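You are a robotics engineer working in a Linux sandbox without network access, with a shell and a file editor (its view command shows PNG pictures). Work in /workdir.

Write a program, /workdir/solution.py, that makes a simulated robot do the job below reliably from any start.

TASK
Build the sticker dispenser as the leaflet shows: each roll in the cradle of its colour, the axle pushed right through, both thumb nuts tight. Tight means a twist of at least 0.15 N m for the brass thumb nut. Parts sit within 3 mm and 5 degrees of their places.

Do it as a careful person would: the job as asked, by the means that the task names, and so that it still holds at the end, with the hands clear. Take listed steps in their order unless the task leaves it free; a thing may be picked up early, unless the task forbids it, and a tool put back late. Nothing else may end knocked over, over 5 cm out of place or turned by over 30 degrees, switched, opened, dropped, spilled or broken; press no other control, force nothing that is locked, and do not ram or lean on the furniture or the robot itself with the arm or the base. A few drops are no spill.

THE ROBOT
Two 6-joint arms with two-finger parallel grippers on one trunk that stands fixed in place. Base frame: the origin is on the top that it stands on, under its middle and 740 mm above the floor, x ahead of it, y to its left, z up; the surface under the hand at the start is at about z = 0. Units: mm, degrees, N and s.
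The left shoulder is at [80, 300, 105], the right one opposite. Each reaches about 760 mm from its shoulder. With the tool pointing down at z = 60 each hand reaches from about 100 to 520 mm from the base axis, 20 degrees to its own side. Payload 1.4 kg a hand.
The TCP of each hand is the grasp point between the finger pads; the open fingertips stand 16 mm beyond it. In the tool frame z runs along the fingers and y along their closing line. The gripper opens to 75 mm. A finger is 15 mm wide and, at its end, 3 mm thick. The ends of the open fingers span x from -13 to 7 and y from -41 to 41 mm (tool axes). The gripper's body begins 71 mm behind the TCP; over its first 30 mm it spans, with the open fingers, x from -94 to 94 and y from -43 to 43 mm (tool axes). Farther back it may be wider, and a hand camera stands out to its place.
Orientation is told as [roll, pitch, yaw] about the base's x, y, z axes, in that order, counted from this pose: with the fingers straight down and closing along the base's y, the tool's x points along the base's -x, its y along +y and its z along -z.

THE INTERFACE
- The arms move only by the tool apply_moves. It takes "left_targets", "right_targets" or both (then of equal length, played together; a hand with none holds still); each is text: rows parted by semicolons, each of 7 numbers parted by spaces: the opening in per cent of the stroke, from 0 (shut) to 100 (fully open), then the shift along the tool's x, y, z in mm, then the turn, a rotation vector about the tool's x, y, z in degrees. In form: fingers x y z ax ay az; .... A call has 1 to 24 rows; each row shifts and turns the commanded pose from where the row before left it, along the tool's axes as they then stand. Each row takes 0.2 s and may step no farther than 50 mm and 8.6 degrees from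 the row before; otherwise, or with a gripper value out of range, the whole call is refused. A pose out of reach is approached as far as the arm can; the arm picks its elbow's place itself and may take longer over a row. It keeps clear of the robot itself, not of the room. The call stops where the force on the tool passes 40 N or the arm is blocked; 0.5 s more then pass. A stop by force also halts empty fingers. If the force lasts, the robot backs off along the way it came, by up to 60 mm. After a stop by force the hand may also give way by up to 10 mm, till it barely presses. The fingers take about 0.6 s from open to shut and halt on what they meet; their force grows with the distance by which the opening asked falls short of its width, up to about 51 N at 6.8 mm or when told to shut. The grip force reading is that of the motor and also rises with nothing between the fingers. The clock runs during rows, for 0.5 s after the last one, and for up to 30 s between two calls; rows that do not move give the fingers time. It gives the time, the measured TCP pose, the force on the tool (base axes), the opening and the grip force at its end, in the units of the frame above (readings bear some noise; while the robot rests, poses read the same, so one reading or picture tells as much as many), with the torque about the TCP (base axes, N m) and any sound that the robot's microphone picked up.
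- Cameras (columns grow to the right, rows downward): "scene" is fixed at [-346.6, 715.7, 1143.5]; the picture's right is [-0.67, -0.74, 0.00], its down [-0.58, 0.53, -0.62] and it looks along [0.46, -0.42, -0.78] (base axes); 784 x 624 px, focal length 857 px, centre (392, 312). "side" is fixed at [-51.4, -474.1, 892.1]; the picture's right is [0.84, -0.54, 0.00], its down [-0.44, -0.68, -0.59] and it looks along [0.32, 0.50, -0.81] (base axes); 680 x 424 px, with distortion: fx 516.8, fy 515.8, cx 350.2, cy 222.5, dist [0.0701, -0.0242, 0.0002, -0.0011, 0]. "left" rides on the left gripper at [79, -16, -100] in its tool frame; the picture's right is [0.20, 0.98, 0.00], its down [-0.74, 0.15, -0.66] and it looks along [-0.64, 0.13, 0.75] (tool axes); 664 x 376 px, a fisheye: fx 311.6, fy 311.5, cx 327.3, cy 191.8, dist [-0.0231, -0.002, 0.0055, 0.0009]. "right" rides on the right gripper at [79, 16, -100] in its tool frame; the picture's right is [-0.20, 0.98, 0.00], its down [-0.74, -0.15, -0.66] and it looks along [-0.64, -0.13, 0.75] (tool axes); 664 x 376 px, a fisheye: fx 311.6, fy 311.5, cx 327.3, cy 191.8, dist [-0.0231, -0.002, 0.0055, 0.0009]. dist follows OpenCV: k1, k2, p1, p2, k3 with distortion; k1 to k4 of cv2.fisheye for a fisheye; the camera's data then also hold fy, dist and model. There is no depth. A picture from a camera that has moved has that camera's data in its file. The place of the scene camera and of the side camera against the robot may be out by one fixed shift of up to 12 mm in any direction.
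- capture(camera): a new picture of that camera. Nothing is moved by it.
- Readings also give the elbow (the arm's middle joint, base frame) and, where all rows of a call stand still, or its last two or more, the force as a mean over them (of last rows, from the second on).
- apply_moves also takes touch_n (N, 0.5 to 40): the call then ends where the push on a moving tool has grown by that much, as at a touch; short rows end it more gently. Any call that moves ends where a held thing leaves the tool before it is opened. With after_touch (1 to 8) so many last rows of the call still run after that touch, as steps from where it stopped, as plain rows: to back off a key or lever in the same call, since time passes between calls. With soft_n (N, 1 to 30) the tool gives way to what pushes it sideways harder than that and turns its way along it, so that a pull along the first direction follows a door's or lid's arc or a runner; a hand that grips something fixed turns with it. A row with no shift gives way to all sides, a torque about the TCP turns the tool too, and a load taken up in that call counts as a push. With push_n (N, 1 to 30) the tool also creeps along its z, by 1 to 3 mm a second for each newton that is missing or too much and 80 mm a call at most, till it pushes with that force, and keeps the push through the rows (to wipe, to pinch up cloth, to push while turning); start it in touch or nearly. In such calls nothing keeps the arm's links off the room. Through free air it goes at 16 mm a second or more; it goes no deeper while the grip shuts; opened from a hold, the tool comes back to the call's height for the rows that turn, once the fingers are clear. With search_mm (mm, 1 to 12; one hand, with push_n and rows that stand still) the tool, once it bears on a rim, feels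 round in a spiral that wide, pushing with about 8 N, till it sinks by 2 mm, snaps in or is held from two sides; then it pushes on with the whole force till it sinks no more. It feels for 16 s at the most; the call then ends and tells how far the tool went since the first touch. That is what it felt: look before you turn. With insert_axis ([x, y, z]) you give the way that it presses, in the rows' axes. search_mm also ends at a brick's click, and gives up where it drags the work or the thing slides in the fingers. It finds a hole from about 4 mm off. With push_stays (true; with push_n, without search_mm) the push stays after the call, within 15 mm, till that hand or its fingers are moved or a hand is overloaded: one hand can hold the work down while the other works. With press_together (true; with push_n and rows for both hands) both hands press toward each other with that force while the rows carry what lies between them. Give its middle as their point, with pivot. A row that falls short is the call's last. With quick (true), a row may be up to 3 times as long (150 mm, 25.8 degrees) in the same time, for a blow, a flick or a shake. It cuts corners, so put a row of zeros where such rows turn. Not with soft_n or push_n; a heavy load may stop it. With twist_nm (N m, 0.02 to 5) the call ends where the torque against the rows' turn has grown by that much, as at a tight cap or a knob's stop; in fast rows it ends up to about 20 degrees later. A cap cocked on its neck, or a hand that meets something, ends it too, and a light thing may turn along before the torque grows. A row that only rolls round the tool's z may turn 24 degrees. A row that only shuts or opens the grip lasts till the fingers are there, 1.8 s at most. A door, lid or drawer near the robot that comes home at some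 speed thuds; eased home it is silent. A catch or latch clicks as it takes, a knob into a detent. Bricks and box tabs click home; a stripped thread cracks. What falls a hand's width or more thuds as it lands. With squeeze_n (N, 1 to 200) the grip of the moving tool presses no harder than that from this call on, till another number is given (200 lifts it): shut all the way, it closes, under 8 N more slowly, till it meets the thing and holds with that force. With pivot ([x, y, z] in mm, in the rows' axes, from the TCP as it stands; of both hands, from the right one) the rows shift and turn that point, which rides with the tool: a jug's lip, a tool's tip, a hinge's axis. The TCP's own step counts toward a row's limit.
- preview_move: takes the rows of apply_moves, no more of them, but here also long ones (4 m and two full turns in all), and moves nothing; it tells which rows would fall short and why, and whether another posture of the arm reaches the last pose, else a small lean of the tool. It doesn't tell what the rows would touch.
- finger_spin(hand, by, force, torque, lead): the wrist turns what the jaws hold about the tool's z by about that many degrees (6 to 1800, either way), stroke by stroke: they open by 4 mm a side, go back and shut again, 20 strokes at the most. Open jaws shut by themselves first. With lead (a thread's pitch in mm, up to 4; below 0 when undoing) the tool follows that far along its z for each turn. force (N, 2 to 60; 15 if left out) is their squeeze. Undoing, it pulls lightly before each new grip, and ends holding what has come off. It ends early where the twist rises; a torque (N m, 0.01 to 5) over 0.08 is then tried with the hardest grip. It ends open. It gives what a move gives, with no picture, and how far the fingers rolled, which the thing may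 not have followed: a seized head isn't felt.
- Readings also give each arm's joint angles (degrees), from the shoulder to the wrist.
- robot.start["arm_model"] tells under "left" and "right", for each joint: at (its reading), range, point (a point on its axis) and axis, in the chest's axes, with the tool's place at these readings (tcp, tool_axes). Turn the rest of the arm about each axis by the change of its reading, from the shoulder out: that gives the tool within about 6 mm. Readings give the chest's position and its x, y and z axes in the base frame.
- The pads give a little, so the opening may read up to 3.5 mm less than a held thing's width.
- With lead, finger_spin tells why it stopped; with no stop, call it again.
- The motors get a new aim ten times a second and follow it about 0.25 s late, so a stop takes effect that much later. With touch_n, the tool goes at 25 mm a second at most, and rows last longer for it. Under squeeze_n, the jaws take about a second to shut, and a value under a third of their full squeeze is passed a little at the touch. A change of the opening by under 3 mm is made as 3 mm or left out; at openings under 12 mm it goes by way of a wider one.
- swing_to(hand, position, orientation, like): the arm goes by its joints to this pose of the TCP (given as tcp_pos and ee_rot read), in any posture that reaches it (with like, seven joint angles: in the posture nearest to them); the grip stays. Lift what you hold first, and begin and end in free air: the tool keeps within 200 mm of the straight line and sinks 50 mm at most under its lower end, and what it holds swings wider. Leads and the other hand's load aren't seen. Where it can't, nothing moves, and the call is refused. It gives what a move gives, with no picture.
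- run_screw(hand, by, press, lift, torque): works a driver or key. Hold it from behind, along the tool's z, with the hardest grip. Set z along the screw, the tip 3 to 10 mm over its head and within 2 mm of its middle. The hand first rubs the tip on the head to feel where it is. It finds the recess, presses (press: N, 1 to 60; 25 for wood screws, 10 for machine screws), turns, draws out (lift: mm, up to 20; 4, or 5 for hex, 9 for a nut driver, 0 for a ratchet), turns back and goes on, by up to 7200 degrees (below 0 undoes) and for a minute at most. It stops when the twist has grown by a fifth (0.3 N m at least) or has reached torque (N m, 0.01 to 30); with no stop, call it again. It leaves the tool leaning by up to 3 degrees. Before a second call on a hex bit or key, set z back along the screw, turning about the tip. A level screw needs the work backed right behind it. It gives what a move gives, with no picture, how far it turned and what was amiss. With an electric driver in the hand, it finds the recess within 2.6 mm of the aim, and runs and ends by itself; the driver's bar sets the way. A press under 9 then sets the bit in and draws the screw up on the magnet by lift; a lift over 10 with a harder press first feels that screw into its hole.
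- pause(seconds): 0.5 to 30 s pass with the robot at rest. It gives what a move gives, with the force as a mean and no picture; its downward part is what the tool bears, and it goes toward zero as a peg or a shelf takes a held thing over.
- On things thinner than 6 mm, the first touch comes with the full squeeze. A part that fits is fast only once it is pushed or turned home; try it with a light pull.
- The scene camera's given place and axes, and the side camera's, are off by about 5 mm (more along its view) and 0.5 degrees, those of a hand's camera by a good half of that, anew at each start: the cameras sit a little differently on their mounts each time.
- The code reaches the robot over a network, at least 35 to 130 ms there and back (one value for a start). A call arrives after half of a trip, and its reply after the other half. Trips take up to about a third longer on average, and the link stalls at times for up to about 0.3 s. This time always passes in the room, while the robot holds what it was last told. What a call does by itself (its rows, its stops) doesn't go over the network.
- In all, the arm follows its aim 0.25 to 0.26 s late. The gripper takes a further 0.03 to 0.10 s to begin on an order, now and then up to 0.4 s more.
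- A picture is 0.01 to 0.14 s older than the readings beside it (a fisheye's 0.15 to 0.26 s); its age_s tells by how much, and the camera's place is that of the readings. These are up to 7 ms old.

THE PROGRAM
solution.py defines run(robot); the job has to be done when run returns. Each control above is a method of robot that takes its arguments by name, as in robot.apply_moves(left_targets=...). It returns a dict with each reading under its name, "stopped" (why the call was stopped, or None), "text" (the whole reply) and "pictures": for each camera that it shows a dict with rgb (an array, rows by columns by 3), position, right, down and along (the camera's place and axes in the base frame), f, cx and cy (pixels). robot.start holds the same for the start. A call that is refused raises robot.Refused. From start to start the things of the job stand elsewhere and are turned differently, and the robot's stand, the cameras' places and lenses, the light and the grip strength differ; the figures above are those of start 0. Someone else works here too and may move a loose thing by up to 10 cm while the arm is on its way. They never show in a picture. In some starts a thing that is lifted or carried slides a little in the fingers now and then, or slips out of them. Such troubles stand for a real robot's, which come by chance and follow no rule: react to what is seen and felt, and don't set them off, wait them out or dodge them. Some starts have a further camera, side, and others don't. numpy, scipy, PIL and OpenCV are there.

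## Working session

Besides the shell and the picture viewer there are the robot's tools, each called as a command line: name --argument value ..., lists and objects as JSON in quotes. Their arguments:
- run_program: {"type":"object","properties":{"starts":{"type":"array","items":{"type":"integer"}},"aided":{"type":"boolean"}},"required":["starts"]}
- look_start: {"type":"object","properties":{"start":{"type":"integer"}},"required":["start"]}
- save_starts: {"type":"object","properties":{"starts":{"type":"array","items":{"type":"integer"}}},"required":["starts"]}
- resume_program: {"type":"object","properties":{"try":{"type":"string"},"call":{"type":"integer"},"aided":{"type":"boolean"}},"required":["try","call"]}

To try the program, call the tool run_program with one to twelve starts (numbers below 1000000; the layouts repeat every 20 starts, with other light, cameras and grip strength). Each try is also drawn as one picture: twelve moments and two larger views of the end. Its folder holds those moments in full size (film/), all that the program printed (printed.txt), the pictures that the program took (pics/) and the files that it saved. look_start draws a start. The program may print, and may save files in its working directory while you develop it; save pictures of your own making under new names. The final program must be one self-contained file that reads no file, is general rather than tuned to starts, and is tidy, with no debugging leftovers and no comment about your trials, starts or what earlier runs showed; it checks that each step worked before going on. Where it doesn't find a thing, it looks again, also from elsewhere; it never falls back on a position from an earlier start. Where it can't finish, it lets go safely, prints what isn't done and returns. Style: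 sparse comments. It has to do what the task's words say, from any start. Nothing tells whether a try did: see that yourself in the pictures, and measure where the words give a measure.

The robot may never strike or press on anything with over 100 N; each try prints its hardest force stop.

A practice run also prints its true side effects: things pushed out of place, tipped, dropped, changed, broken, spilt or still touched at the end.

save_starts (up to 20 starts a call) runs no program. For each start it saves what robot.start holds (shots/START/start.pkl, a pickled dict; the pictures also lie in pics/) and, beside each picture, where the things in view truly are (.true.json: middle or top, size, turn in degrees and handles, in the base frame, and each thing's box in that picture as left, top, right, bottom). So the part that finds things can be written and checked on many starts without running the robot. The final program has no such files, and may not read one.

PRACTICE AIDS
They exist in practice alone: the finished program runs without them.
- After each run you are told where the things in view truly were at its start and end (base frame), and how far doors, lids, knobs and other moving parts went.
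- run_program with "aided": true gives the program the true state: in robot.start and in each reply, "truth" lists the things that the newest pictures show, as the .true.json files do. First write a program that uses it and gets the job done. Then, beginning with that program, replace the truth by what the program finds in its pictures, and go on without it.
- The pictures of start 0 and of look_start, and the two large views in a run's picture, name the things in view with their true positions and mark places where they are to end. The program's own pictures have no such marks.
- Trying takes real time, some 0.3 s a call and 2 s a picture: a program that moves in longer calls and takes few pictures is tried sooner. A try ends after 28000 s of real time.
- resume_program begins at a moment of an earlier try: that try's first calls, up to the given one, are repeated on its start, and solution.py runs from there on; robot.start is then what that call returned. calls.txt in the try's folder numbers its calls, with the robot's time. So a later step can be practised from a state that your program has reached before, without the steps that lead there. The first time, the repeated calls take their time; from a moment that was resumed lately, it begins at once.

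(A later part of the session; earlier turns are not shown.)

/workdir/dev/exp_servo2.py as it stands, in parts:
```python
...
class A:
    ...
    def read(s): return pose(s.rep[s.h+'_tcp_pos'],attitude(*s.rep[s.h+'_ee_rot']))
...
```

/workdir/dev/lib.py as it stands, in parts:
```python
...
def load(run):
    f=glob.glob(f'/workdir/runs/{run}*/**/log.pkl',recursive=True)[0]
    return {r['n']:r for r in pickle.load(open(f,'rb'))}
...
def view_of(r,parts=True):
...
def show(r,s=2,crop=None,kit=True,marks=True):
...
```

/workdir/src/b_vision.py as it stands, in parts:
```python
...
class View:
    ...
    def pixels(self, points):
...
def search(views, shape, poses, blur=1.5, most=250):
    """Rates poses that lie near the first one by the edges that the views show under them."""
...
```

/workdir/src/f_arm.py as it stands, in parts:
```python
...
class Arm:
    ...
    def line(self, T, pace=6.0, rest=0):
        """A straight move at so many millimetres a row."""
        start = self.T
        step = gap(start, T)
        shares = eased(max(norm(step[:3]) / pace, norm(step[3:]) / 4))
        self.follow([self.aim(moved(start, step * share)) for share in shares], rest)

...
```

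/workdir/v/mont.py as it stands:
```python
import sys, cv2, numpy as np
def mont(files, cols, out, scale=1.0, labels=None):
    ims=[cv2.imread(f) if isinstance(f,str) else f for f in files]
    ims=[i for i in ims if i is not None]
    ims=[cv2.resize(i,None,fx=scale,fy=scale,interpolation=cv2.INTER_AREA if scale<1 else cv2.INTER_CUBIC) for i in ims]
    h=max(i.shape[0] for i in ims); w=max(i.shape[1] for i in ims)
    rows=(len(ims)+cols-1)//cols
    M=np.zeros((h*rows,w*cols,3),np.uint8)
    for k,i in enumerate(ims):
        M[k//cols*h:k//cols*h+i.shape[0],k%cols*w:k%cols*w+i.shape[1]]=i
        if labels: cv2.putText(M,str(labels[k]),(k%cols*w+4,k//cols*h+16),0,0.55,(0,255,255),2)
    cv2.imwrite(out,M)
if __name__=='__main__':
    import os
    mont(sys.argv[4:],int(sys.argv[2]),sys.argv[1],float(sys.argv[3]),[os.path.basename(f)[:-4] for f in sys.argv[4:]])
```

run_program --starts '[0,2,3,4,5,6,8,9,12,13,15,18]'

```text
start 0: the program ran to its end; ended at 32 s after 15 calls; force stops 0; side effects: none; picture: runs/009_start0/film.png
truly, at the start (base frame, mm): divider plate middle [340.0, 490.0, 36.0], turned 0.0 degrees; divider plate middle [340.0, 451.0, 36.0], turned 0.0 degrees; divider plate middle [340.0, 412.0, 36.0], turned 0.0 degrees; divider plate middle [340.0, 373.0, 36.0], turned 0.0 degrees; divider plate middle [340.0, 334.0, 36.0], turned 0.0 degrees; divider plate middle [340.0, 295.0, 36.0], turned 0.0 degrees; divider plate middle [340.0, 256.0, 36.0], turned 0.0 degrees; purple sticker roll middle [425.0, -251.0, 40.0], turned 125.0 degrees; yellow sticker roll middle [265.0, -135.0, 40.0], turned -90.0 degrees; green sticker roll middle [404.0, -335.0, 40.0], turned -107.0 degrees; blue sticker roll middle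 [373.0, -80.0, 40.0], turned -58.0 degrees; red sticker roll middle [215.0, -297.0, 40.0], turned 93.0 degrees; orange sticker roll middle [203.0, -204.0, 40.0], turned 23.0 degrees; steel axle middle [410.0, 80.0, 28.0], turned -90.0 degrees; peel bar middle [200.0, 375.0, 27.0], turned -90.0 degrees; brass thumb nut middle [147.0, -176.0, 18.0], turned -84.0 degrees
truly, at the end (base frame, mm): divider plate middle [340.0, 490.0, 36.0], turned 0.0 degrees; divider plate middle [340.0, 451.0, 36.0], turned 0.0 degrees; divider plate middle [340.0, 412.0, 36.0], turned 0.0 degrees; divider plate middle [340.0, 373.0, 36.0], turned 0.0 degrees; divider plate middle [340.0, 334.0, 36.0], turned 0.0 degrees; divider plate middle [340.0, 295.0, 36.0], turned 0.0 degrees; divider plate middle [340.0, 256.0, 36.0], turned 0.0 degrees; purple sticker roll middle [425.0, -251.0, 40.0], turned 125.0 degrees; yellow sticker roll middle [265.0, -135.0, 40.0], turned -90.0 degrees; green sticker roll middle [404.0, -335.0, 40.0], turned -107.0 degrees; blue sticker roll middle [373.0, -80.0, 40.0], turned -58.0 degrees; red sticker roll middle [215.0, -297.0, 40.0], turned 93.0 degrees; orange sticker roll middle [203.0, -204.0, 40.0], turned 23.0 degrees; steel axle middle [410.0, 80.0, 28.0], turned -90.0 degrees; peel bar middle [200.0, 375.0, 27.0], turned -90.0 degrees; brass thumb nut middle [147.0, -176.0, 18.0], turned -84.0 degrees

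start 2: the program ran to its end; ended at 31 s after 16 calls; force stops 0; side effects: none; picture: runs/009_start2/film.png
truly, at the start (base frame, mm): divider plate middle [390.0, 440.0, 36.0], turned 0.0 degrees; divider plate middle [390.0, 401.0, 36.0], turned 0.0 degrees; divider plate middle [390.0, 362.0, 36.0], turned 0.0 degrees; divider plate middle [390.0, 323.0, 36.0], turned 0.0 degrees; divider plate middle [390.0, 284.0, 36.0], turned 0.0 degrees; divider plate middle [390.0, 245.0, 36.0], turned 0.0 degrees; divider plate middle [390.0, 206.0, 36.0], turned 0.0 degrees; purple sticker roll middle [412.0, -309.0, 40.0], turned 112.0 degrees; yellow sticker roll middle [332.0, -156.0, 40.0], turned -176.0 degrees; green sticker roll middle [425.0, -355.0, 40.0], turned -90.0 degrees; blue sticker roll middle [380.0, -171.0, 40.0], turned 178.0 degrees; red sticker roll middle [352.0, -401.0, 40.0], turned 64.0 degrees; orange sticker roll middle [347.0, -295.0, 40.0], turned -25.0 degrees; steel axle middle [460.0, 30.0, 28.0], turned -90.0 degrees; peel bar middle [250.0, 325.0, 27.0], turned -90.0 degrees; brass thumb nut middle [230.0, -230.0, 18.0], turned -90.0 degrees
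truly, at the end (base frame, mm): divider plate middle [390.0, 440.0, 36.0], turned 0.0 degrees; divider plate middle [390.0, 401.0, 36.0], turned 0.0 degrees; divider plate middle [390.0, 362.0, 36.0], turned 0.0 degrees; divider plate middle [390.0, 323.0, 36.0], turned 0.0 degrees; divider plate middle [390.0, 284.0, 36.0], turned 0.0 degrees; divider plate middle [390.0, 245.0, 36.0], turned 0.0 degrees; divider plate middle [390.0, 206.0, 36.0], turned 0.0 degrees; purple sticker roll middle [412.0, -309.0, 40.0], turned 112.0 degrees; yellow sticker roll middle [332.0, -156.0, 40.0], turned -176.0 degrees; green sticker roll middle [425.0, -355.0, 40.0], turned -90.0 degrees; blue sticker roll middle [380.0, -171.0, 40.0], turned 178.0 degrees; red sticker roll middle [352.0, -401.0, 40.0], turned 64.0 degrees; orange sticker roll middle [347.0, -295.0, 40.0], turned -25.0 degrees; steel axle middle [460.0, 30.0, 28.0], turned -90.0 degrees; peel bar middle [250.0, 325.0, 27.0], turned -90.0 degrees; brass thumb nut middle [230.0, -230.0, 18.0], turned -90.0 degrees

start 3: the program ran to its end; ended at 32 s after 15 calls; force stops 0; side effects: none; picture: runs/009_start3/film.png
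truly, at the start (base frame, mm): divider plate middle [340.0, 490.0, 36.0], turned 0.0 degrees; divider plate middle [340.0, 451.0, 36.0], turned 0.0 degrees; divider plate middle [340.0, 412.0, 36.0], turned 0.0 degrees; divider plate middle [340.0, 373.0, 36.0], turned 0.0 degrees; divider plate middle [340.0, 334.0, 36.0], turned 0.0 degrees; divider plate middle [340.0, 295.0, 36.0], turned 0.0 degrees; divider plate middle [340.0, 256.0, 36.0], turned 0.0 degrees; purple sticker roll middle [388.0, -273.0, 40.0], turned -4.0 degrees; yellow sticker roll middle [260.0, -101.0, 40.0], turned 8.0 degrees; green sticker roll middle [398.0, -336.0, 40.0], turned 113.0 degrees; blue sticker roll middle [413.0, -122.0, 40.0], turned -153.0 degrees; red sticker roll middle [308.0, -319.0, 40.0], turned -7.0 degrees; orange sticker roll middle [265.0, -220.0, 40.0], turned -90.0 degrees; steel axle middle [410.0, 80.0, 28.0], turned -90.0 degrees; peel bar middle [200.0, 375.0, 27.0], turned -90.0 degrees; brass thumb nut middle [129.0, -175.0, 11.0], turned -118.0 degrees
truly, at the end (base frame, mm): divider plate middle [340.0, 490.0, 36.0], turned 0.0 degrees; divider plate middle [340.0, 451.0, 36.0], turned 0.0 degrees; divider plate middle [340.0, 412.0, 36.0], turned 0.0 degrees; divider plate middle [340.0, 373.0, 36.0], turned 0.0 degrees; divider plate middle [340.0, 334.0, 36.0], turned 0.0 degrees; divider plate middle [340.0, 295.0, 36.0], turned 0.0 degrees; divider plate middle [340.0, 256.0, 36.0], turned 0.0 degrees; purple sticker roll middle [388.0, -273.0, 40.0], turned -4.0 degrees; yellow sticker roll middle [260.0, -101.0, 40.0], turned 8.0 degrees; green sticker roll middle [398.0, -336.0, 40.0], turned 113.0 degrees; blue sticker roll middle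 [413.0, -122.0, 40.0], turned -153.0 degrees; red sticker roll middle [308.0, -319.0, 40.0], turned -7.0 degrees; orange sticker roll middle [265.0, -220.0, 40.0], turned -90.0 degrees; steel axle middle [410.0, 80.0, 28.0], turned -90.0 degrees; peel bar middle [200.0, 375.0, 27.0], turned -90.0 degrees; brass thumb nut middle [129.0, -175.0, 11.0], turned -118.0 degrees

start 4: the program ran to its end; ended at 269 s after 163 calls; force stops 0; side effects: none; picture: runs/009_start4/film.png
truly, at the start (base frame, mm): divider plate middle [390.0, 540.0, 36.0], turned 0.0 degrees; divider plate middle [390.0, 501.0, 36.0], turned 0.0 degrees; divider plate middle [390.0, 462.0, 36.0], turned 0.0 degrees; divider plate middle [390.0, 423.0, 36.0], turned 0.0 degrees; divider plate middle [390.0, 384.0, 36.0], turned 0.0 degrees; divider plate middle [390.0, 345.0, 36.0], turned 0.0 degrees; divider plate middle [390.0, 306.0, 36.0], turned 0.0 degrees; purple sticker roll middle [474.0, -168.0, 40.0], turned -89.0 degrees; yellow sticker roll middle [315.0, -85.0, 40.0], turned -90.0 degrees; green sticker roll middle [435.0, -288.0, 40.0], turned 98.0 degrees; blue sticker roll middle [412.0, -48.0, 40.0], turned 115.0 degrees; red sticker roll middle [356.0, -264.0, 40.0], turned -167.0 degrees; orange sticker roll middle [315.0, -170.0, 40.0], turned -90.0 degrees; steel axle middle [460.0, 130.0, 28.0], turned -90.0 degrees; peel bar middle [250.0, 425.0, 27.0], turned -90.0 degrees; brass thumb nut middle [176.0, -127.0, 6.0], turned 29.0 degrees
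truly, at the end (base frame, mm): divider plate middle [330.0, 229.0, 46.0], turned 0.0 degrees; divider plate middle [330.0, 196.0, 46.0], turned 0.0 degrees; divider plate middle [330.0, 163.0, 46.0], turned 0.0 degrees; divider plate middle [330.0, 130.0, 46.0], turned 0.0 degrees; divider plate middle [330.0, 97.0, 46.0], turned 0.0 degrees; divider plate middle [330.0, 64.0, 46.0], turned 0.0 degrees; divider plate middle [330.0, 31.0, 46.0], turned 0.0 degrees; purple sticker roll middle [474.0, -168.0, 40.0], turned -89.0 degrees; yellow sticker roll middle [315.0, -85.0, 40.0], turned -90.0 degrees; green sticker roll middle [435.0, -288.0, 40.0], turned 98.0 degrees; blue sticker roll middle [412.0, -48.0, 40.0], turned 115.0 degrees; red sticker roll middle [356.0, -264.0, 40.0], turned -167.0 degrees; orange sticker roll middle [315.0, -170.0, 40.0], turned -90.0 degrees; steel axle middle [460.0, 130.0, 28.0], turned -90.0 degrees; peel bar middle [250.0, 425.0, 27.0], turned -90.0 degrees; brass thumb nut middle [176.0, -127.0, 6.0], turned 29.0 degrees

start 5: the program ran to its end; ended at 230 s after 142 calls; force stops 0; side effects: none; picture: runs/009_start5/film.png
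truly, at the start (base frame, mm): divider plate middle [390.0, 540.0, 36.0], turned 0.0 degrees; divider plate middle [390.0, 501.0, 36.0], turned 0.0 degrees; divider plate middle [390.0, 462.0, 36.0], turned 0.0 degrees; divider plate middle [390.0, 423.0, 36.0], turned 0.0 degrees; divider plate middle [390.0, 384.0, 36.0], turned 0.0 degrees; divider plate middle [390.0, 345.0, 36.0], turned 0.0 degrees; divider plate middle [390.0, 306.0, 36.0], turned 0.0 degrees; purple sticker roll middle [431.0, -205.0, 40.0], turned 71.0 degrees; yellow sticker roll middle [315.0, -85.0, 40.0], turned -90.0 degrees; green sticker roll middle [391.0, -293.0, 40.0], turned 123.0 degrees; blue sticker roll middle [437.0, -56.0, 40.0], turned -24.0 degrees; red sticker roll middle [270.0, -284.0, 40.0], turned -17.0 degrees; orange sticker roll middle [325.0, -225.0, 40.0], turned -1.0 degrees; steel axle middle [460.0, 130.0, 28.0], turned -90.0 degrees; peel bar middle [250.0, 425.0, 27.0], turned -90.0 degrees; brass thumb nut middle [230.0, -130.0, 18.0], turned -90.0 degrees
truly, at the end (base frame, mm): divider plate middle [330.0, 229.0, 46.0], turned 0.0 degrees; divider plate middle [329.0, 196.0, 46.0], turned 0.0 degrees; divider plate middle [329.0, 163.0, 46.0], turned 0.0 degrees; divider plate middle [330.0, 130.0, 46.0], turned 0.0 degrees; divider plate middle [330.0, 97.0, 46.0], turned 0.0 degrees; divider plate middle [329.0, 64.0, 46.0], turned 0.0 degrees; divider plate middle [329.0, 31.0, 46.0], turned 0.0 degrees; purple sticker roll middle [431.0, -205.0, 40.0], turned 71.0 degrees; yellow sticker roll middle [315.0, -85.0, 40.0], turned -90.0 degrees; green sticker roll middle [391.0, -293.0, 40.0], turned 123.0 degrees; blue sticker roll middle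 [437.0, -56.0, 40.0], turned -24.0 degrees; red sticker roll middle [270.0, -284.0, 40.0], turned -17.0 degrees; orange sticker roll middle [325.0, -225.0, 40.0], turned -1.0 degrees; steel axle middle [460.0, 130.0, 28.0], turned -90.0 degrees; peel bar middle [250.0, 425.0, 27.0], turned -90.0 degrees; brass thumb nut middle [230.0, -130.0, 18.0], turned -90.0 degrees

start 6: the program ran to its end; ended at 29 s after 16 calls; force stops 0; side effects: none; picture: runs/009_start6/film.png
truly, at the start (base frame, mm): divider plate middle [390.0, 390.0, 36.0], turned 0.0 degrees; divider plate middle [390.0, 351.0, 36.0], turned 0.0 degrees; divider plate middle [390.0, 312.0, 36.0], turned 0.0 degrees; divider plate middle [390.0, 273.0, 36.0], turned 0.0 degrees; divider plate middle [390.0, 234.0, 36.0], turned 0.0 degrees; divider plate middle [390.0, 195.0, 36.0], turned 0.0 degrees; divider plate middle [390.0, 156.0, 36.0], turned 0.0 degrees; purple sticker roll middle [461.0, -348.0, 40.0], turned 33.0 degrees; yellow sticker roll middle [315.0, -235.0, 40.0], turned -90.0 degrees; green sticker roll middle [437.0, -435.0, 40.0], turned -146.0 degrees; blue sticker roll middle [481.0, -231.0, 40.0], turned 104.0 degrees; red sticker roll middle [311.0, -435.0, 40.0], turned -138.0 degrees; orange sticker roll middle [296.0, -365.0, 40.0], turned 80.0 degrees; steel axle middle [460.0, -20.0, 28.0], turned -90.0 degrees; peel bar middle [250.0, 275.0, 27.0], turned -90.0 degrees; brass thumb nut middle [246.0, -281.0, 18.0], turned 36.0 degrees
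truly, at the end (base frame, mm): divider plate middle [390.0, 390.0, 36.0], turned 0.0 degrees; divider plate middle [390.0, 351.0, 36.0], turned 0.0 degrees; divider plate middle [390.0, 312.0, 36.0], turned 0.0 degrees; divider plate middle [390.0, 273.0, 36.0], turned 0.0 degrees; divider plate middle [390.0, 234.0, 36.0], turned 0.0 degrees; divider plate middle [390.0, 195.0, 36.0], turned 0.0 degrees; divider plate middle [390.0, 156.0, 36.0], turned 0.0 degrees; purple sticker roll middle [461.0, -348.0, 40.0], turned 33.0 degrees; yellow sticker roll middle [315.0, -235.0, 40.0], turned -90.0 degrees; green sticker roll middle [437.0, -435.0, 40.0], turned -146.0 degrees; blue sticker roll middle [481.0, -231.0, 40.0], turned 104.0 degrees; red sticker roll middle [311.0, -435.0, 40.0], turned -138.0 degrees; orange sticker roll middle [296.0, -365.0, 40.0], turned 80.0 degrees; steel axle middle [460.0, -20.0, 28.0], turned -90.0 degrees; peel bar middle [250.0, 275.0, 27.0], turned -90.0 degrees; brass thumb nut middle [246.0, -281.0, 18.0], turned 36.0 degrees

start 8: the program ran to its end; ended at 254 s after 160 calls; force stops 0; side effects: none; picture: runs/009_start8/film.png
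truly, at the start (base frame, mm): divider plate middle [390.0, 590.0, 36.0], turned 0.0 degrees; divider plate middle [390.0, 551.0, 36.0], turned 0.0 degrees; divider plate middle [390.0, 512.0, 36.0], turned 0.0 degrees; divider plate middle [390.0, 473.0, 36.0], turned 0.0 degrees; divider plate middle [390.0, 434.0, 36.0], turned 0.0 degrees; divider plate middle [390.0, 395.0, 36.0], turned 0.0 degrees; divider plate middle [390.0, 356.0, 36.0], turned 0.0 degrees; purple sticker roll middle [464.0, -102.0, 40.0], turned 63.0 degrees; yellow sticker roll middle [353.0, -20.0, 40.0], turned -173.0 degrees; green sticker roll middle [447.0, -167.0, 40.0], turned 57.0 degrees; blue sticker roll middle [481.0, 2.0, 40.0], turned -101.0 degrees; red sticker roll middle [315.0, -205.0, 40.0], turned -90.0 degrees; orange sticker roll middle [315.0, -120.0, 40.0], turned -90.0 degrees; steel axle middle [460.0, 180.0, 28.0], turned -90.0 degrees; peel bar middle [250.0, 475.0, 27.0], turned -90.0 degrees; brass thumb nut middle [230.0, -80.0, 18.0], turned -90.0 degrees
truly, at the end (base frame, mm): divider plate middle [329.0, 279.0, 46.0], turned 0.0 degrees; divider plate middle [330.0, 246.0, 46.0], turned 0.0 degrees; divider plate middle [330.0, 213.0, 46.0], turned 0.0 degrees; divider plate middle [329.0, 180.0, 46.0], turned 0.0 degrees; divider plate middle [330.0, 147.0, 46.0], turned 0.0 degrees; divider plate middle [330.0, 114.0, 46.0], turned 0.0 degrees; divider plate middle [329.0, 81.0, 46.0], turned 0.0 degrees; purple sticker roll middle [464.0, -102.0, 40.0], turned 63.0 degrees; yellow sticker roll middle [353.0, -20.0, 40.0], turned -173.0 degrees; green sticker roll middle [447.0, -167.0, 40.0], turned 57.0 degrees; blue sticker roll middle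 [481.0, 2.0, 40.0], turned -101.0 degrees; red sticker roll middle [315.0, -205.0, 40.0], turned -90.0 degrees; orange sticker roll middle [315.0, -120.0, 40.0], turned -90.0 degrees; steel axle middle [460.0, 180.0, 28.0], turned -90.0 degrees; peel bar middle [250.0, 475.0, 27.0], turned -90.0 degrees; brass thumb nut middle [230.0, -80.0, 18.0], turned -90.0 degrees

start 9: the program ran to its end; ended at 33 s after 16 calls; force stops 0; side effects: none; picture: runs/009_start9/film.png
truly, at the start (base frame, mm): divider plate middle [390.0, 440.0, 36.0], turned 0.0 degrees; divider plate middle [390.0, 401.0, 36.0], turned 0.0 degrees; divider plate middle [390.0, 362.0, 36.0], turned 0.0 degrees; divider plate middle [390.0, 323.0, 36.0], turned 0.0 degrees; divider plate middle [390.0, 284.0, 36.0], turned 0.0 degrees; divider plate middle [390.0, 245.0, 36.0], turned 0.0 degrees; divider plate middle [390.0, 206.0, 36.0], turned 0.0 degrees; purple sticker roll middle [552.0, -290.0, 28.0], turned 73.0 degrees; yellow sticker roll middle [314.0, -145.0, 40.0], turned 119.0 degrees; green sticker roll middle [398.0, -386.0, 40.0], turned -101.0 degrees; blue sticker roll middle [480.0, -182.0, 40.0], turned 23.0 degrees; red sticker roll middle [352.0, -328.0, 40.0], turned -79.0 degrees; orange sticker roll middle [315.0, -270.0, 40.0], turned -90.0 degrees; steel axle middle [460.0, 30.0, 28.0], turned -90.0 degrees; peel bar middle [250.0, 325.0, 27.0], turned -90.0 degrees; brass thumb nut middle [230.0, -230.0, 18.0], turned -90.0 degrees
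truly, at the end (base frame, mm): divider plate middle [390.0, 440.0, 36.0], turned 0.0 degrees; divider plate middle [390.0, 401.0, 36.0], turned 0.0 degrees; divider plate middle [390.0, 362.0, 36.0], turned 0.0 degrees; divider plate middle [390.0, 323.0, 36.0], turned 0.0 degrees; divider plate middle [390.0, 284.0, 36.0], turned 0.0 degrees; divider plate middle [390.0, 245.0, 36.0], turned 0.0 degrees; divider plate middle [390.0, 206.0, 36.0], turned 0.0 degrees; purple sticker roll middle [552.0, -290.0, 28.0], turned 73.0 degrees; yellow sticker roll middle [314.0, -145.0, 40.0], turned 119.0 degrees; green sticker roll middle [398.0, -386.0, 40.0], turned -101.0 degrees; blue sticker roll middle [480.0, -182.0, 40.0], turned 23.0 degrees; red sticker roll middle [352.0, -328.0, 40.0], turned -79.0 degrees; orange sticker roll middle [315.0, -270.0, 40.0], turned -90.0 degrees; steel axle middle [460.0, 30.0, 28.0], turned -90.0 degrees; peel bar middle [250.0, 325.0, 27.0], turned -90.0 degrees; brass thumb nut middle [230.0, -230.0, 18.0], turned -90.0 degrees

start 12: the program ran to its end; ended at 240 s after 143 calls; force stops 0; side effects: none; picture: runs/009_start12/film.png
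truly, at the start (base frame, mm): divider plate middle [390.0, 590.0, 36.0], turned 0.0 degrees; divider plate middle [390.0, 551.0, 36.0], turned 0.0 degrees; divider plate middle [390.0, 512.0, 36.0], turned 0.0 degrees; divider plate middle [390.0, 473.0, 36.0], turned 0.0 degrees; divider plate middle [390.0, 434.0, 36.0], turned 0.0 degrees; divider plate middle [390.0, 395.0, 36.0], turned 0.0 degrees; divider plate middle [390.0, 356.0, 36.0], turned 0.0 degrees; purple sticker roll middle [425.0, -120.0, 40.0], turned -90.0 degrees; yellow sticker roll middle [315.0, -35.0, 40.0], turned -90.0 degrees; green sticker roll middle [425.0, -205.0, 40.0], turned -90.0 degrees; blue sticker roll middle [453.0, 28.0, 40.0], turned 88.0 degrees; red sticker roll middle [350.0, -235.0, 40.0], turned 30.0 degrees; orange sticker roll middle [272.0, -124.0, 40.0], turned 167.0 degrees; steel axle middle [460.0, 180.0, 28.0], turned -90.0 degrees; peel bar middle [250.0, 475.0, 27.0], turned -90.0 degrees; brass thumb nut middle [230.0, -80.0, 18.0], turned -90.0 degrees
truly, at the end (base frame, mm): divider plate middle [329.0, 279.0, 46.0], turned 0.0 degrees; divider plate middle [329.0, 246.0, 46.0], turned 0.0 degrees; divider plate middle [330.0, 213.0, 46.0], turned 0.0 degrees; divider plate middle [329.0, 180.0, 46.0], turned 0.0 degrees; divider plate middle [329.0, 147.0, 46.0], turned 0.0 degrees; divider plate middle [330.0, 114.0, 46.0], turned 0.0 degrees; divider plate middle [330.0, 81.0, 46.0], turned 0.0 degrees; purple sticker roll middle [425.0, -120.0, 40.0], turned -90.0 degrees; yellow sticker roll middle [315.0, -35.0, 40.0], turned -90.0 degrees; green sticker roll middle [425.0, -205.0, 40.0], turned -90.0 degrees; blue sticker roll middle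 [453.0, 28.0, 40.0], turned 88.0 degrees; red sticker roll middle [350.0, -235.0, 40.0], turned 30.0 degrees; orange sticker roll middle [272.0, -124.0, 40.0], turned 167.0 degrees; steel axle middle [460.0, 180.0, 28.0], turned -90.0 degrees; peel bar middle [250.0, 475.0, 27.0], turned -90.0 degrees; brass thumb nut middle [230.0, -80.0, 18.0], turned -90.0 degrees

start 13: the program ran to its end; ended at 218 s after 142 calls; force stops 0; side effects: none; picture: runs/009_start13/film.png
truly, at the start (base frame, mm): divider plate middle [340.0, 540.0, 36.0], turned 0.0 degrees; divider plate middle [340.0, 501.0, 36.0], turned 0.0 degrees; divider plate middle [340.0, 462.0, 36.0], turned 0.0 degrees; divider plate middle [340.0, 423.0, 36.0], turned 0.0 degrees; divider plate middle [340.0, 384.0, 36.0], turned 0.0 degrees; divider plate middle [340.0, 345.0, 36.0], turned 0.0 degrees; divider plate middle [340.0, 306.0, 36.0], turned 0.0 degrees; purple sticker roll middle [382.0, -210.0, 40.0], turned 81.0 degrees; yellow sticker roll middle [265.0, -85.0, 40.0], turned -90.0 degrees; green sticker roll middle [342.0, -294.0, 40.0], turned -149.0 degrees; blue sticker roll middle [381.0, -39.0, 40.0], turned -93.0 degrees; red sticker roll middle [246.0, -295.0, 40.0], turned -41.0 degrees; orange sticker roll middle [262.0, -149.0, 40.0], turned -109.0 degrees; steel axle middle [410.0, 130.0, 28.0], turned -90.0 degrees; peel bar middle [200.0, 425.0, 27.0], turned -90.0 degrees; brass thumb nut middle [180.0, -130.0, 18.0], turned -90.0 degrees
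truly, at the end (base frame, mm): divider plate middle [280.0, 229.0, 46.0], turned 0.0 degrees; divider plate middle [280.0, 196.0, 46.0], turned 0.0 degrees; divider plate middle [280.0, 163.0, 46.0], turned 0.0 degrees; divider plate middle [280.0, 130.0, 46.0], turned 0.0 degrees; divider plate middle [280.0, 97.0, 46.0], turned 0.0 degrees; divider plate middle [279.0, 64.0, 46.0], turned 0.0 degrees; divider plate middle [280.0, 31.0, 46.0], turned 0.0 degrees; purple sticker roll middle [382.0, -210.0, 40.0], turned 81.0 degrees; yellow sticker roll middle [265.0, -85.0, 40.0], turned -90.0 degrees; green sticker roll middle [342.0, -294.0, 40.0], turned -149.0 degrees; blue sticker roll middle [381.0, -39.0, 40.0], turned -93.0 degrees; red sticker roll middle [246.0, -295.0, 40.0], turned -41.0 degrees; orange sticker roll middle [262.0, -149.0, 40.0], turned -109.0 degrees; steel axle middle [410.0, 130.0, 28.0], turned -90.0 degrees; peel bar middle [200.0, 425.0, 27.0], turned -90.0 degrees; brass thumb nut middle [180.0, -130.0, 18.0], turned -90.0 degrees

start 15: the program ran to its end; ended at 32 s after 15 calls; force stops 0; side effects: none; picture: runs/009_start15/film.png
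truly, at the start (base frame, mm): divider plate middle [340.0, 440.0, 36.0], turned 0.0 degrees; divider plate middle [340.0, 401.0, 36.0], turned 0.0 degrees; divider plate middle [340.0, 362.0, 36.0], turned 0.0 degrees; divider plate middle [340.0, 323.0, 36.0], turned 0.0 degrees; divider plate middle [340.0, 284.0, 36.0], turned 0.0 degrees; divider plate middle [340.0, 245.0, 36.0], turned 0.0 degrees; divider plate middle [340.0, 206.0, 36.0], turned 0.0 degrees; purple sticker roll middle [396.0, -245.0, 40.0], turned -90.0 degrees; yellow sticker roll middle [265.0, -185.0, 40.0], turned -90.0 degrees; green sticker roll middle [338.0, -376.0, 40.0], turned 6.0 degrees; blue sticker roll middle [369.0, -133.0, 40.0], turned -75.0 degrees; red sticker roll middle [262.0, -375.0, 40.0], turned 137.0 degrees; orange sticker roll middle [283.0, -305.0, 40.0], turned -136.0 degrees; steel axle middle [410.0, 30.0, 28.0], turned -90.0 degrees; peel bar middle [200.0, 325.0, 27.0], turned -90.0 degrees; brass thumb nut middle [125.0, -227.0, 6.0], turned 174.0 degrees
truly, at the end (base frame, mm): divider plate middle [340.0, 440.0, 36.0], turned 0.0 degrees; divider plate middle [340.0, 401.0, 36.0], turned 0.0 degrees; divider plate middle [340.0, 362.0, 36.0], turned 0.0 degrees; divider plate middle [340.0, 323.0, 36.0], turned 0.0 degrees; divider plate middle [340.0, 284.0, 36.0], turned 0.0 degrees; divider plate middle [340.0, 245.0, 36.0], turned 0.0 degrees; divider plate middle [340.0, 206.0, 36.0], turned 0.0 degrees; purple sticker roll middle [396.0, -245.0, 40.0], turned -90.0 degrees; yellow sticker roll middle [265.0, -185.0, 40.0], turned -90.0 degrees; green sticker roll middle [338.0, -376.0, 40.0], turned 6.0 degrees; blue sticker roll middle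 [369.0, -133.0, 40.0], turned -75.0 degrees; red sticker roll middle [262.0, -375.0, 40.0], turned 137.0 degrees; orange sticker roll middle [283.0, -305.0, 40.0], turned -136.0 degrees; steel axle middle [410.0, 30.0, 28.0], turned -90.0 degrees; peel bar middle [200.0, 325.0, 27.0], turned -90.0 degrees; brass thumb nut middle [125.0, -227.0, 6.0], turned 174.0 degrees

start 18: the program ran to its end; ended at 29 s after 16 calls; force stops 0; side effects: none; picture: runs/009_start18/film.png
truly, at the start (base frame, mm): divider plate middle [390.0, 390.0, 36.0], turned 0.0 degrees; divider plate middle [390.0, 351.0, 36.0], turned 0.0 degrees; divider plate middle [390.0, 312.0, 36.0], turned 0.0 degrees; divider plate middle [390.0, 273.0, 36.0], turned 0.0 degrees; divider plate middle [390.0, 234.0, 36.0], turned 0.0 degrees; divider plate middle [390.0, 195.0, 36.0], turned 0.0 degrees; divider plate middle [390.0, 156.0, 36.0], turned 0.0 degrees; purple sticker roll middle [473.0, -319.0, 40.0], turned -149.0 degrees; yellow sticker roll middle [361.0, -240.0, 40.0], turned -14.0 degrees; green sticker roll middle [437.0, -379.0, 40.0], turned -57.0 degrees; blue sticker roll middle [426.0, -208.0, 40.0], turned -52.0 degrees; red sticker roll middle [257.0, -385.0, 40.0], turned -106.0 degrees; orange sticker roll middle [322.0, -349.0, 40.0], turned -177.0 degrees; steel axle middle [460.0, -20.0, 28.0], turned -90.0 degrees; peel bar middle [250.0, 275.0, 27.0], turned -90.0 degrees; brass thumb nut middle [230.0, -280.0, 18.0], turned -90.0 degrees
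truly, at the end (base frame, mm): divider plate middle [390.0, 390.0, 36.0], turned 0.0 degrees; divider plate middle [390.0, 351.0, 36.0], turned 0.0 degrees; divider plate middle [390.0, 312.0, 36.0], turned 0.0 degrees; divider plate middle [390.0, 273.0, 36.0], turned 0.0 degrees; divider plate middle [390.0, 234.0, 36.0], turned 0.0 degrees; divider plate middle [390.0, 195.0, 36.0], turned 0.0 degrees; divider plate middle [390.0, 156.0, 36.0], turned 0.0 degrees; purple sticker roll middle [473.0, -319.0, 40.0], turned -149.0 degrees; yellow sticker roll middle [361.0, -240.0, 40.0], turned -14.0 degrees; green sticker roll middle [437.0, -379.0, 40.0], turned -57.0 degrees; blue sticker roll middle [426.0, -208.0, 40.0], turned -52.0 degrees; red sticker roll middle [257.0, -385.0, 40.0], turned -106.0 degrees; orange sticker roll middle [322.0, -349.0, 40.0], turned -177.0 degrees; steel axle middle [460.0, -20.0, 28.0], turned -90.0 degrees; peel bar middle [250.0, 275.0, 27.0], turned -90.0 degrees; brass thumb nut middle [230.0, -280.0, 18.0], turned -90.0 degrees
```

```bash
cd /workdir; for s in 0 2 6; do grep -v "^ *$" runs/009_start$s/printed.txt | tail -n 5 | cut -c1-200; done; grep -h "^real" runs/009_*/printed.txt; grep -c "TROUBLE" runs/009_*/printed.txt | tr '\n' ' '; grep -h "plate 5" runs/008_start16/printed.txt | tail -2; grep -n "pic .*left" runs/008_start16/printed.txt | sed -n '28,44p' | cut -c1-60 | tr '\n' ';'
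```

```text
  File "solution.py", line 1015, in viewpoint
    raise Trouble(f'no place to look from for the {arm.side} arm')
<run_path>.Trouble: no place to look from for the right arm
kit [274.97  86.68   0.  ] lags [array([0.19, 0.5 , 0.46, 0.43, 0.31, 0.28]), array([0.23, 0.55, 0.46, 0.46, 0.35, 0.47])]
real 39s cpu 8s pics 5
  File "solution.py", line 1015, in viewpoint
    raise Trouble(f'no place to look from for the {arm.side} arm')
<run_path>.Trouble: no place to look from for the right arm
kit [332.29  33.38   0.  ] lags [array([0.21, 0.51, 0.51, 0.4 , 0.36, 0.33]), array([0.36, 0.61, 0.65, 0.42, 0.42, 0.34])]
real 47s cpu 7s pics 6
  File "solution.py", line 1015, in viewpoint
    raise Trouble(f'no place to look from for the {arm.side} arm')
<run_path>.Trouble: no place to look from for the right arm
kit [335.79 -15.29   0.  ] lags [array([0.21, 0.57, 0.56, 0.51, 0.32, 0.37]), array([0.15, 0.55, 0.68, 0.37, 0.38, 0.36])]
real 45s cpu 7s pics 6
real 39s cpu 8s pics 5
real 379s cpu 14s pics 45
real 342s cpu 14s pics 48
real 48s cpu 8s pics 5
real 39s cpu 8s pics 6
real 47s cpu 7s pics 6
real 38s cpu 8s pics 5
real 378s cpu 14s pics 53
real 335s cpu 14s pics 46
real 45s cpu 7s pics 6
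real 406s cpu 15s pics 54
real 45s cpu 8s pics 6
runs/009_start0/printed.txt:0 runs/009_start12/printed.txt:0 runs/009_start13/printed.txt:0 runs/009_start15/printed.txt:0 runs/009_start18/printed.txt:0 runs/009_start2/printed.txt:0 runs/009_start3/printed.txt:0 runs/009_start4/printed.txt:0 runs/009_start5/printed.txt:0 runs/009_start6/printed.txt:0 runs/009_start8/printed.txt:0 runs/009_start9/printed.txt:0   held plate 5 0.88/55 at [-0.05 -0.01  2.44 -0.21 -0.5  -0.12] hold [ 4.6  -0.18 25.58]
  refit plate 5 0.85/56 at [-1.65 32.95 47.99] axes y [-0.    1.    0.01] z [ 0.   -0.01  1.  ]
188:[295] pic 37 left kit 0.68/782 [ 0.03 -0.06 -0.13 -0.01 ;193:[304] pic 38 left kit 0.68/772 [-0.31 -0.39 -0.23  0.06 ;196:[307] pic 39 left kit 0.66/748 [-0.19 -0.21  0.37 -0.05 ;201:[312] pic 40 left kit 0.67/766 [-0.34 -0.29 -0.24  0.03 ;206:[321] pic 41 left kit 0.67/767 [ 0.03 -0.26 -0.   -0.03 ;211:[330] pic 42 left kit 0.68/772 [-0.11 -0.02  0.24  0.05 ;214:[332] pic 43 left kit 0.67/759 [ 0.6   0.38  0.35 -0.08 ;219:[339] pic 44 left kit 0.68/779 [-0.67 -0.4  -0.14 -0.   ;222:[343] pic 45 left kit 0.68/784 [-0.57 -0.39 -0.07  0.03 ;225:[345] pic 46 left kit 0.68/778 [ 0.04 -0.11  0.2   0.   ;232:[356] pic 47 left kit 0.68/767 [-0.7  -0.84  0.43  0.01 ;235:[358] pic 48 left kit 0.67/771 [0.64 0.59 0.03 0.05 0.01;239:[362] pic 49 left kit 0.69/853 [ 0.79  0.65 -0.12  0.02 ;243:[366] pic 50 left kit 0.72/356 [-0.04 -0.24  0.1  -0.02 ;250:[376] pic 51 left kit 0.71/768 [ 0.55  0.45 -0.36  0.   ;256:[386] pic 52 left kit 0.69/725 [ 0.12  0.07  0.34 -0.   ;261:[396] pic 53 left kit 0.69/728 [-0.08 -0.32  0.04 -0.05 ;
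```

```bash
cd /workdir && cat > dev/t1.py <<'EOF'
exec(open('/workdir/dev/lib.py').read())
L=load('008_start16')
ims=[]
for n in (36,37,46):
    r=L[n]; v=view_of(r); c=v.pixels(r['fits'][-1][2][:3,3])
    for m in (False,True):
        ims.append(show(r,3.2,(c[0]-60,c[1]-100,c[0]+60,c[1]+150),marks=m))
mont(ims,6,'v/m.png',.75)
EOF
python dev/t1.py
```

```text
(no output)
```

View /workdir/v/m.png

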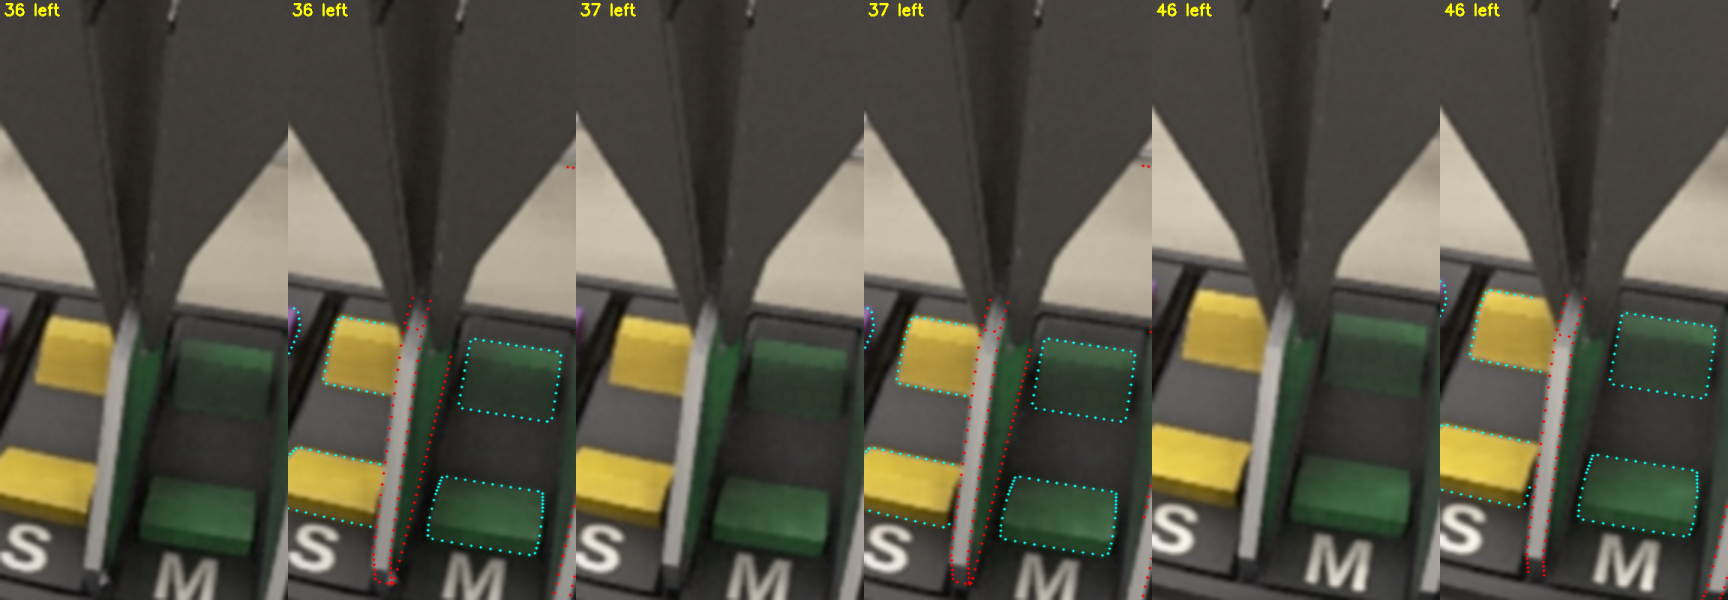

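```bash
cd /workdir && cat > dev/t2.py <<'EOF'
import re,glob
for f in sorted(glob.glob('/workdir/runs/00[89]*/printed.txt')):
    txt=open(f).read()
    out=[]
    for blk in txt.split('PLAN ')[1:]:
        h=re.findall(r'held plate (\d) ([\d.]+)/\d+ at \[([^\]]*)\] hold \[([^\]]*)\]',blk)
        if not h: continue
        z=float(re.search(r'z \[([^\]]*)\]',blk).group(1).split()[2])
        a=[float(x) for x in h[-1][2].split()]; b=[float(x) for x in h[-1][3].split()]; b0=[float(x) for x in h[0][3].split()]
        out.append(f'{h[0][1]}:{a[2]+(b[2]-b0[2])*-z:+.1f}(x{a[0]:+.1f} r{a[4]:+.1f} n{len(h)})')
    if out: print(f.split('/')[3][4:],' '.join(out))
EOF
python dev/t2.py; grep -n -A32 "PLAN plate 7" runs/008_start1/printed.txt | cut -c1-130 | head -24
```

```text
start1 0.54:+2.1(x-0.3 r-0.2 n5) 0.87:-0.1(x-0.1 r-0.2 n5) 0.89:-0.8(x+0.1 r-0.4 n3) 0.79:-0.4(x+0.2 r-0.6 n3) 0.74:-0.6(x+0.3 r-0.6 n3) 0.90:-0.2(x+0.4 r-0.6 n3) 0.67:+3.7(x+0.9 r-0.3 n10)
start16 0.77:+0.5(x-1.3 r+0.4 n3) 0.91:-0.5(x+0.5 r-0.2 n3) 0.76:+3.6(x-1.8 r-0.4 n9) 0.96:-0.2(x-0.1 r-0.3 n4) 0.70:+5.8(x-0.1 r-0.5 n14) 0.91:-0.3(x+0.0 r-0.4 n4) 0.50:+6.0(x-0.8 r+0.0 n12)
start12 0.63:-0.5(x-0.5 r-0.4 n3) 0.91:-0.8(x+0.4 r-0.1 n3) 0.82:-0.5(x+0.2 r-0.5 n3) 0.84:-0.5(x-0.1 r-0.2 n3) 0.78:-3.2(x-0.8 r+0.2 n4) 0.83:-0.7(x-0.3 r-0.0 n3) 0.86:-0.0(x-0.8 r-0.2 n3)
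start13 0.75:-0.8(x+0.7 r-0.7 n5) 0.85:-0.1(x-0.1 r-1.0 n3) 0.92:-0.2(x+0.4 r-0.3 n3) 0.90:-0.6(x+0.8 r-0.7 n4) 0.89:-0.3(x+0.9 r-0.4 n3) 0.88:-0.8(x+0.9 r-0.7 n4) 0.87:-0.7(x+0.9 r-0.6 n3)
start4 0.68:-0.5(x+0.0 r-0.5 n3) 0.86:+3.2(x-0.3 r-0.2 n9) 0.87:-0.8(x+0.8 r-0.1 n5) 0.88:-0.7(x-0.1 r-0.6 n4) 0.75:-0.0(x-0.0 r-0.1 n3) 0.93:-0.7(x+0.7 r-0.1 n3) 0.82:-0.0(x+0.5 r-0.6 n3)
start5 0.74:-0.9(x+0.3 r-0.7 n4) 0.87:-0.1(x-0.6 r+0.0 n3) 0.85:-0.7(x+0.3 r-0.7 n3) 0.84:-0.3(x+0.3 r-0.6 n4) 0.90:-0.6(x+0.3 r-0.6 n3) 0.88:-0.7(x+0.0 r-0.5 n3) 0.92:-1.1(x+0.2 r-0.7 n3)
start8 0.52:+6.4(x-0.7 r-0.2 n11) 0.89:-0.0(x+0.5 r-0.8 n3) 0.82:-0.1(x+0.3 r-0.4 n4) 0.80:-0.9(x+0.1 r-0.7 n4) 0.86:-0.6(x+0.1 r+0.1 n3) 0.85:-1.9(x+0.6 r-0.1 n3) 0.82:+0.5(x-0.4 r+0.2 n3)
194:PLAN plate 7 left cost 0.0 final w 3 z [ 0.  0. -1.] [ 0.  0. -1.] 0.0s
195-  [280] travel left [ 28.  32.  69.  76.  -2. -28.] err [-0.3 -0.   2.7  0.3  0.2  0.2]
196-[280] pic 41 left kit 0.68/284 [ 0.5  -0.54  0.33  0.03 -0.07 -0.14] 
197-  refit plate 7 0.73/83 at [ 59.22 409.82  35.77] axes y [ 0.  1. -0.] z [-0.  0.  1.]
198-    line err [-0.2  0.4 -0.5  0.1  0.3  0.3] F [3.7, 1.1, 1.5]
199-    line err [ 1.   0.6  2.7  0.3 -0.2  0.1] F [4.8, 1.5, 1.4]
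200-    opening 0 -> 2.4 51.7
201-    line err [-0.  -0.6 -0.6 -0.2  0.2 -0. ] F [0.3, -0.4, -2.9]
202-  [290] travel left [-21.  13.  97.  68.  -2.  21.] err [-0.1 -2.1  0.9 -0.5 -0.1 -0. ]
203-[290] pic 42 left kit 0.61/633 [ 0.05  0.81 -0.22  0.01  0.09  0.13] 
204-  held plate 7 0.67/55 at [ 0.57 -1.58 22.67 -0.51 -0.48  0.31] hold [ 0.51 -0.35 24.89]
205-    line err [-1.2 -2.6  0.9 -0.3 -0.1 -0.1] F [-2.2, 1.2, -0.1]
206-    shake [-1.2 -2.6  0.9 -0.3 -0.1 -0.1] -> [-0.3 -0.4  0.5 -0.1  0.1  0.1]
207-    line err [ 0.5 -1.   1.9 -0.1 -0.4  0.1] F [-0.5, -0.1, 2.1]
208-    shake [ 0.5 -1.   1.9 -0.1 -0.4  0.1] -> [-0.   0.6  0.   0.2  0.1  0.1]
209-    shake [-0.   0.6  0.   0.2  0.1  0.1] -> [ 0.9 -0.1  0.2  0.1 -0.2 -0. ]
210-    shake [ 0.9 -0.1  0.2  0.1 -0.2 -0. ] -> [-0.4 -0.  -0.2  0.1  0.2 -0. ]
211-[304] pic 43 left kit 0.64/641 [ 0.23 -0.17 -0.02 -0.03 -0.03  0.04] 
212-  held plate 7 0.76/62 at [ 0.08 -0.18 11.66  0.1  -0.13 -0.05] hold [ 0.17 -0.36 25.04]
213-    line err [-0.2 -0.1  5.2 -0.1 -0.3  0. ] F [2.2, -2.2, 5.1]
214-[306] pic 44 left kit 0.62/608 [-0.13 -0.17  0.53  0.06 -0.   -0.08] 
215-  held plate 7 0.90/46 at [-0.07 -0.25  3.13 -0.   -0.55 -0.08] hold [ 0.06 -0.35 25.18]
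216-    line err [-0.7 -0.  -1.2 -0.   0.1 -0. ] F [-3.0, 0.9, -1.6]
217-    shake [-0.7 -0.  -1.2 -0.   0.1 -0. ] -> [-0.1 -0.1  0.2 -0.1 -0.1 -0. ]
```

```bash
cd /workdir && cat > dev/t1.py <<'EOF'
exec(open('/workdir/dev/lib.py').read())
ims=[]
for run,names in (('008_start1',('plate 5','plate 6','plate 7')),('008_start16',('plate 5','plate 6','plate 7')),('009_start8',('plate 1','plate 2')),('009_start4',('plate 2','plate 3'))):
    L=load(run+'/' if 0 else run) if run!='008_start1' else {r['n']:r for r in pickle.load(open('runs/008_start1/log.pkl','rb'))}
    for nm in names:
        rs=[r for r in L.values() if any(f[0]==nm for f in r['fits'])]
        r=rs[1]
        im=show(r,3,(290,20,370,190),marks=False)
        cv2.putText(im,run[4:]+' '+nm[-1],(5,45),0,.7,(0,255,255),2)
        for y in range(0,510,30): cv2.line(im,(0,y),(30,y),(0,255,0))
        ims.append(im)
mont(ims,10,'v/m.png',.7)
EOF
python dev/t1.py
```

```text
(no output)
```

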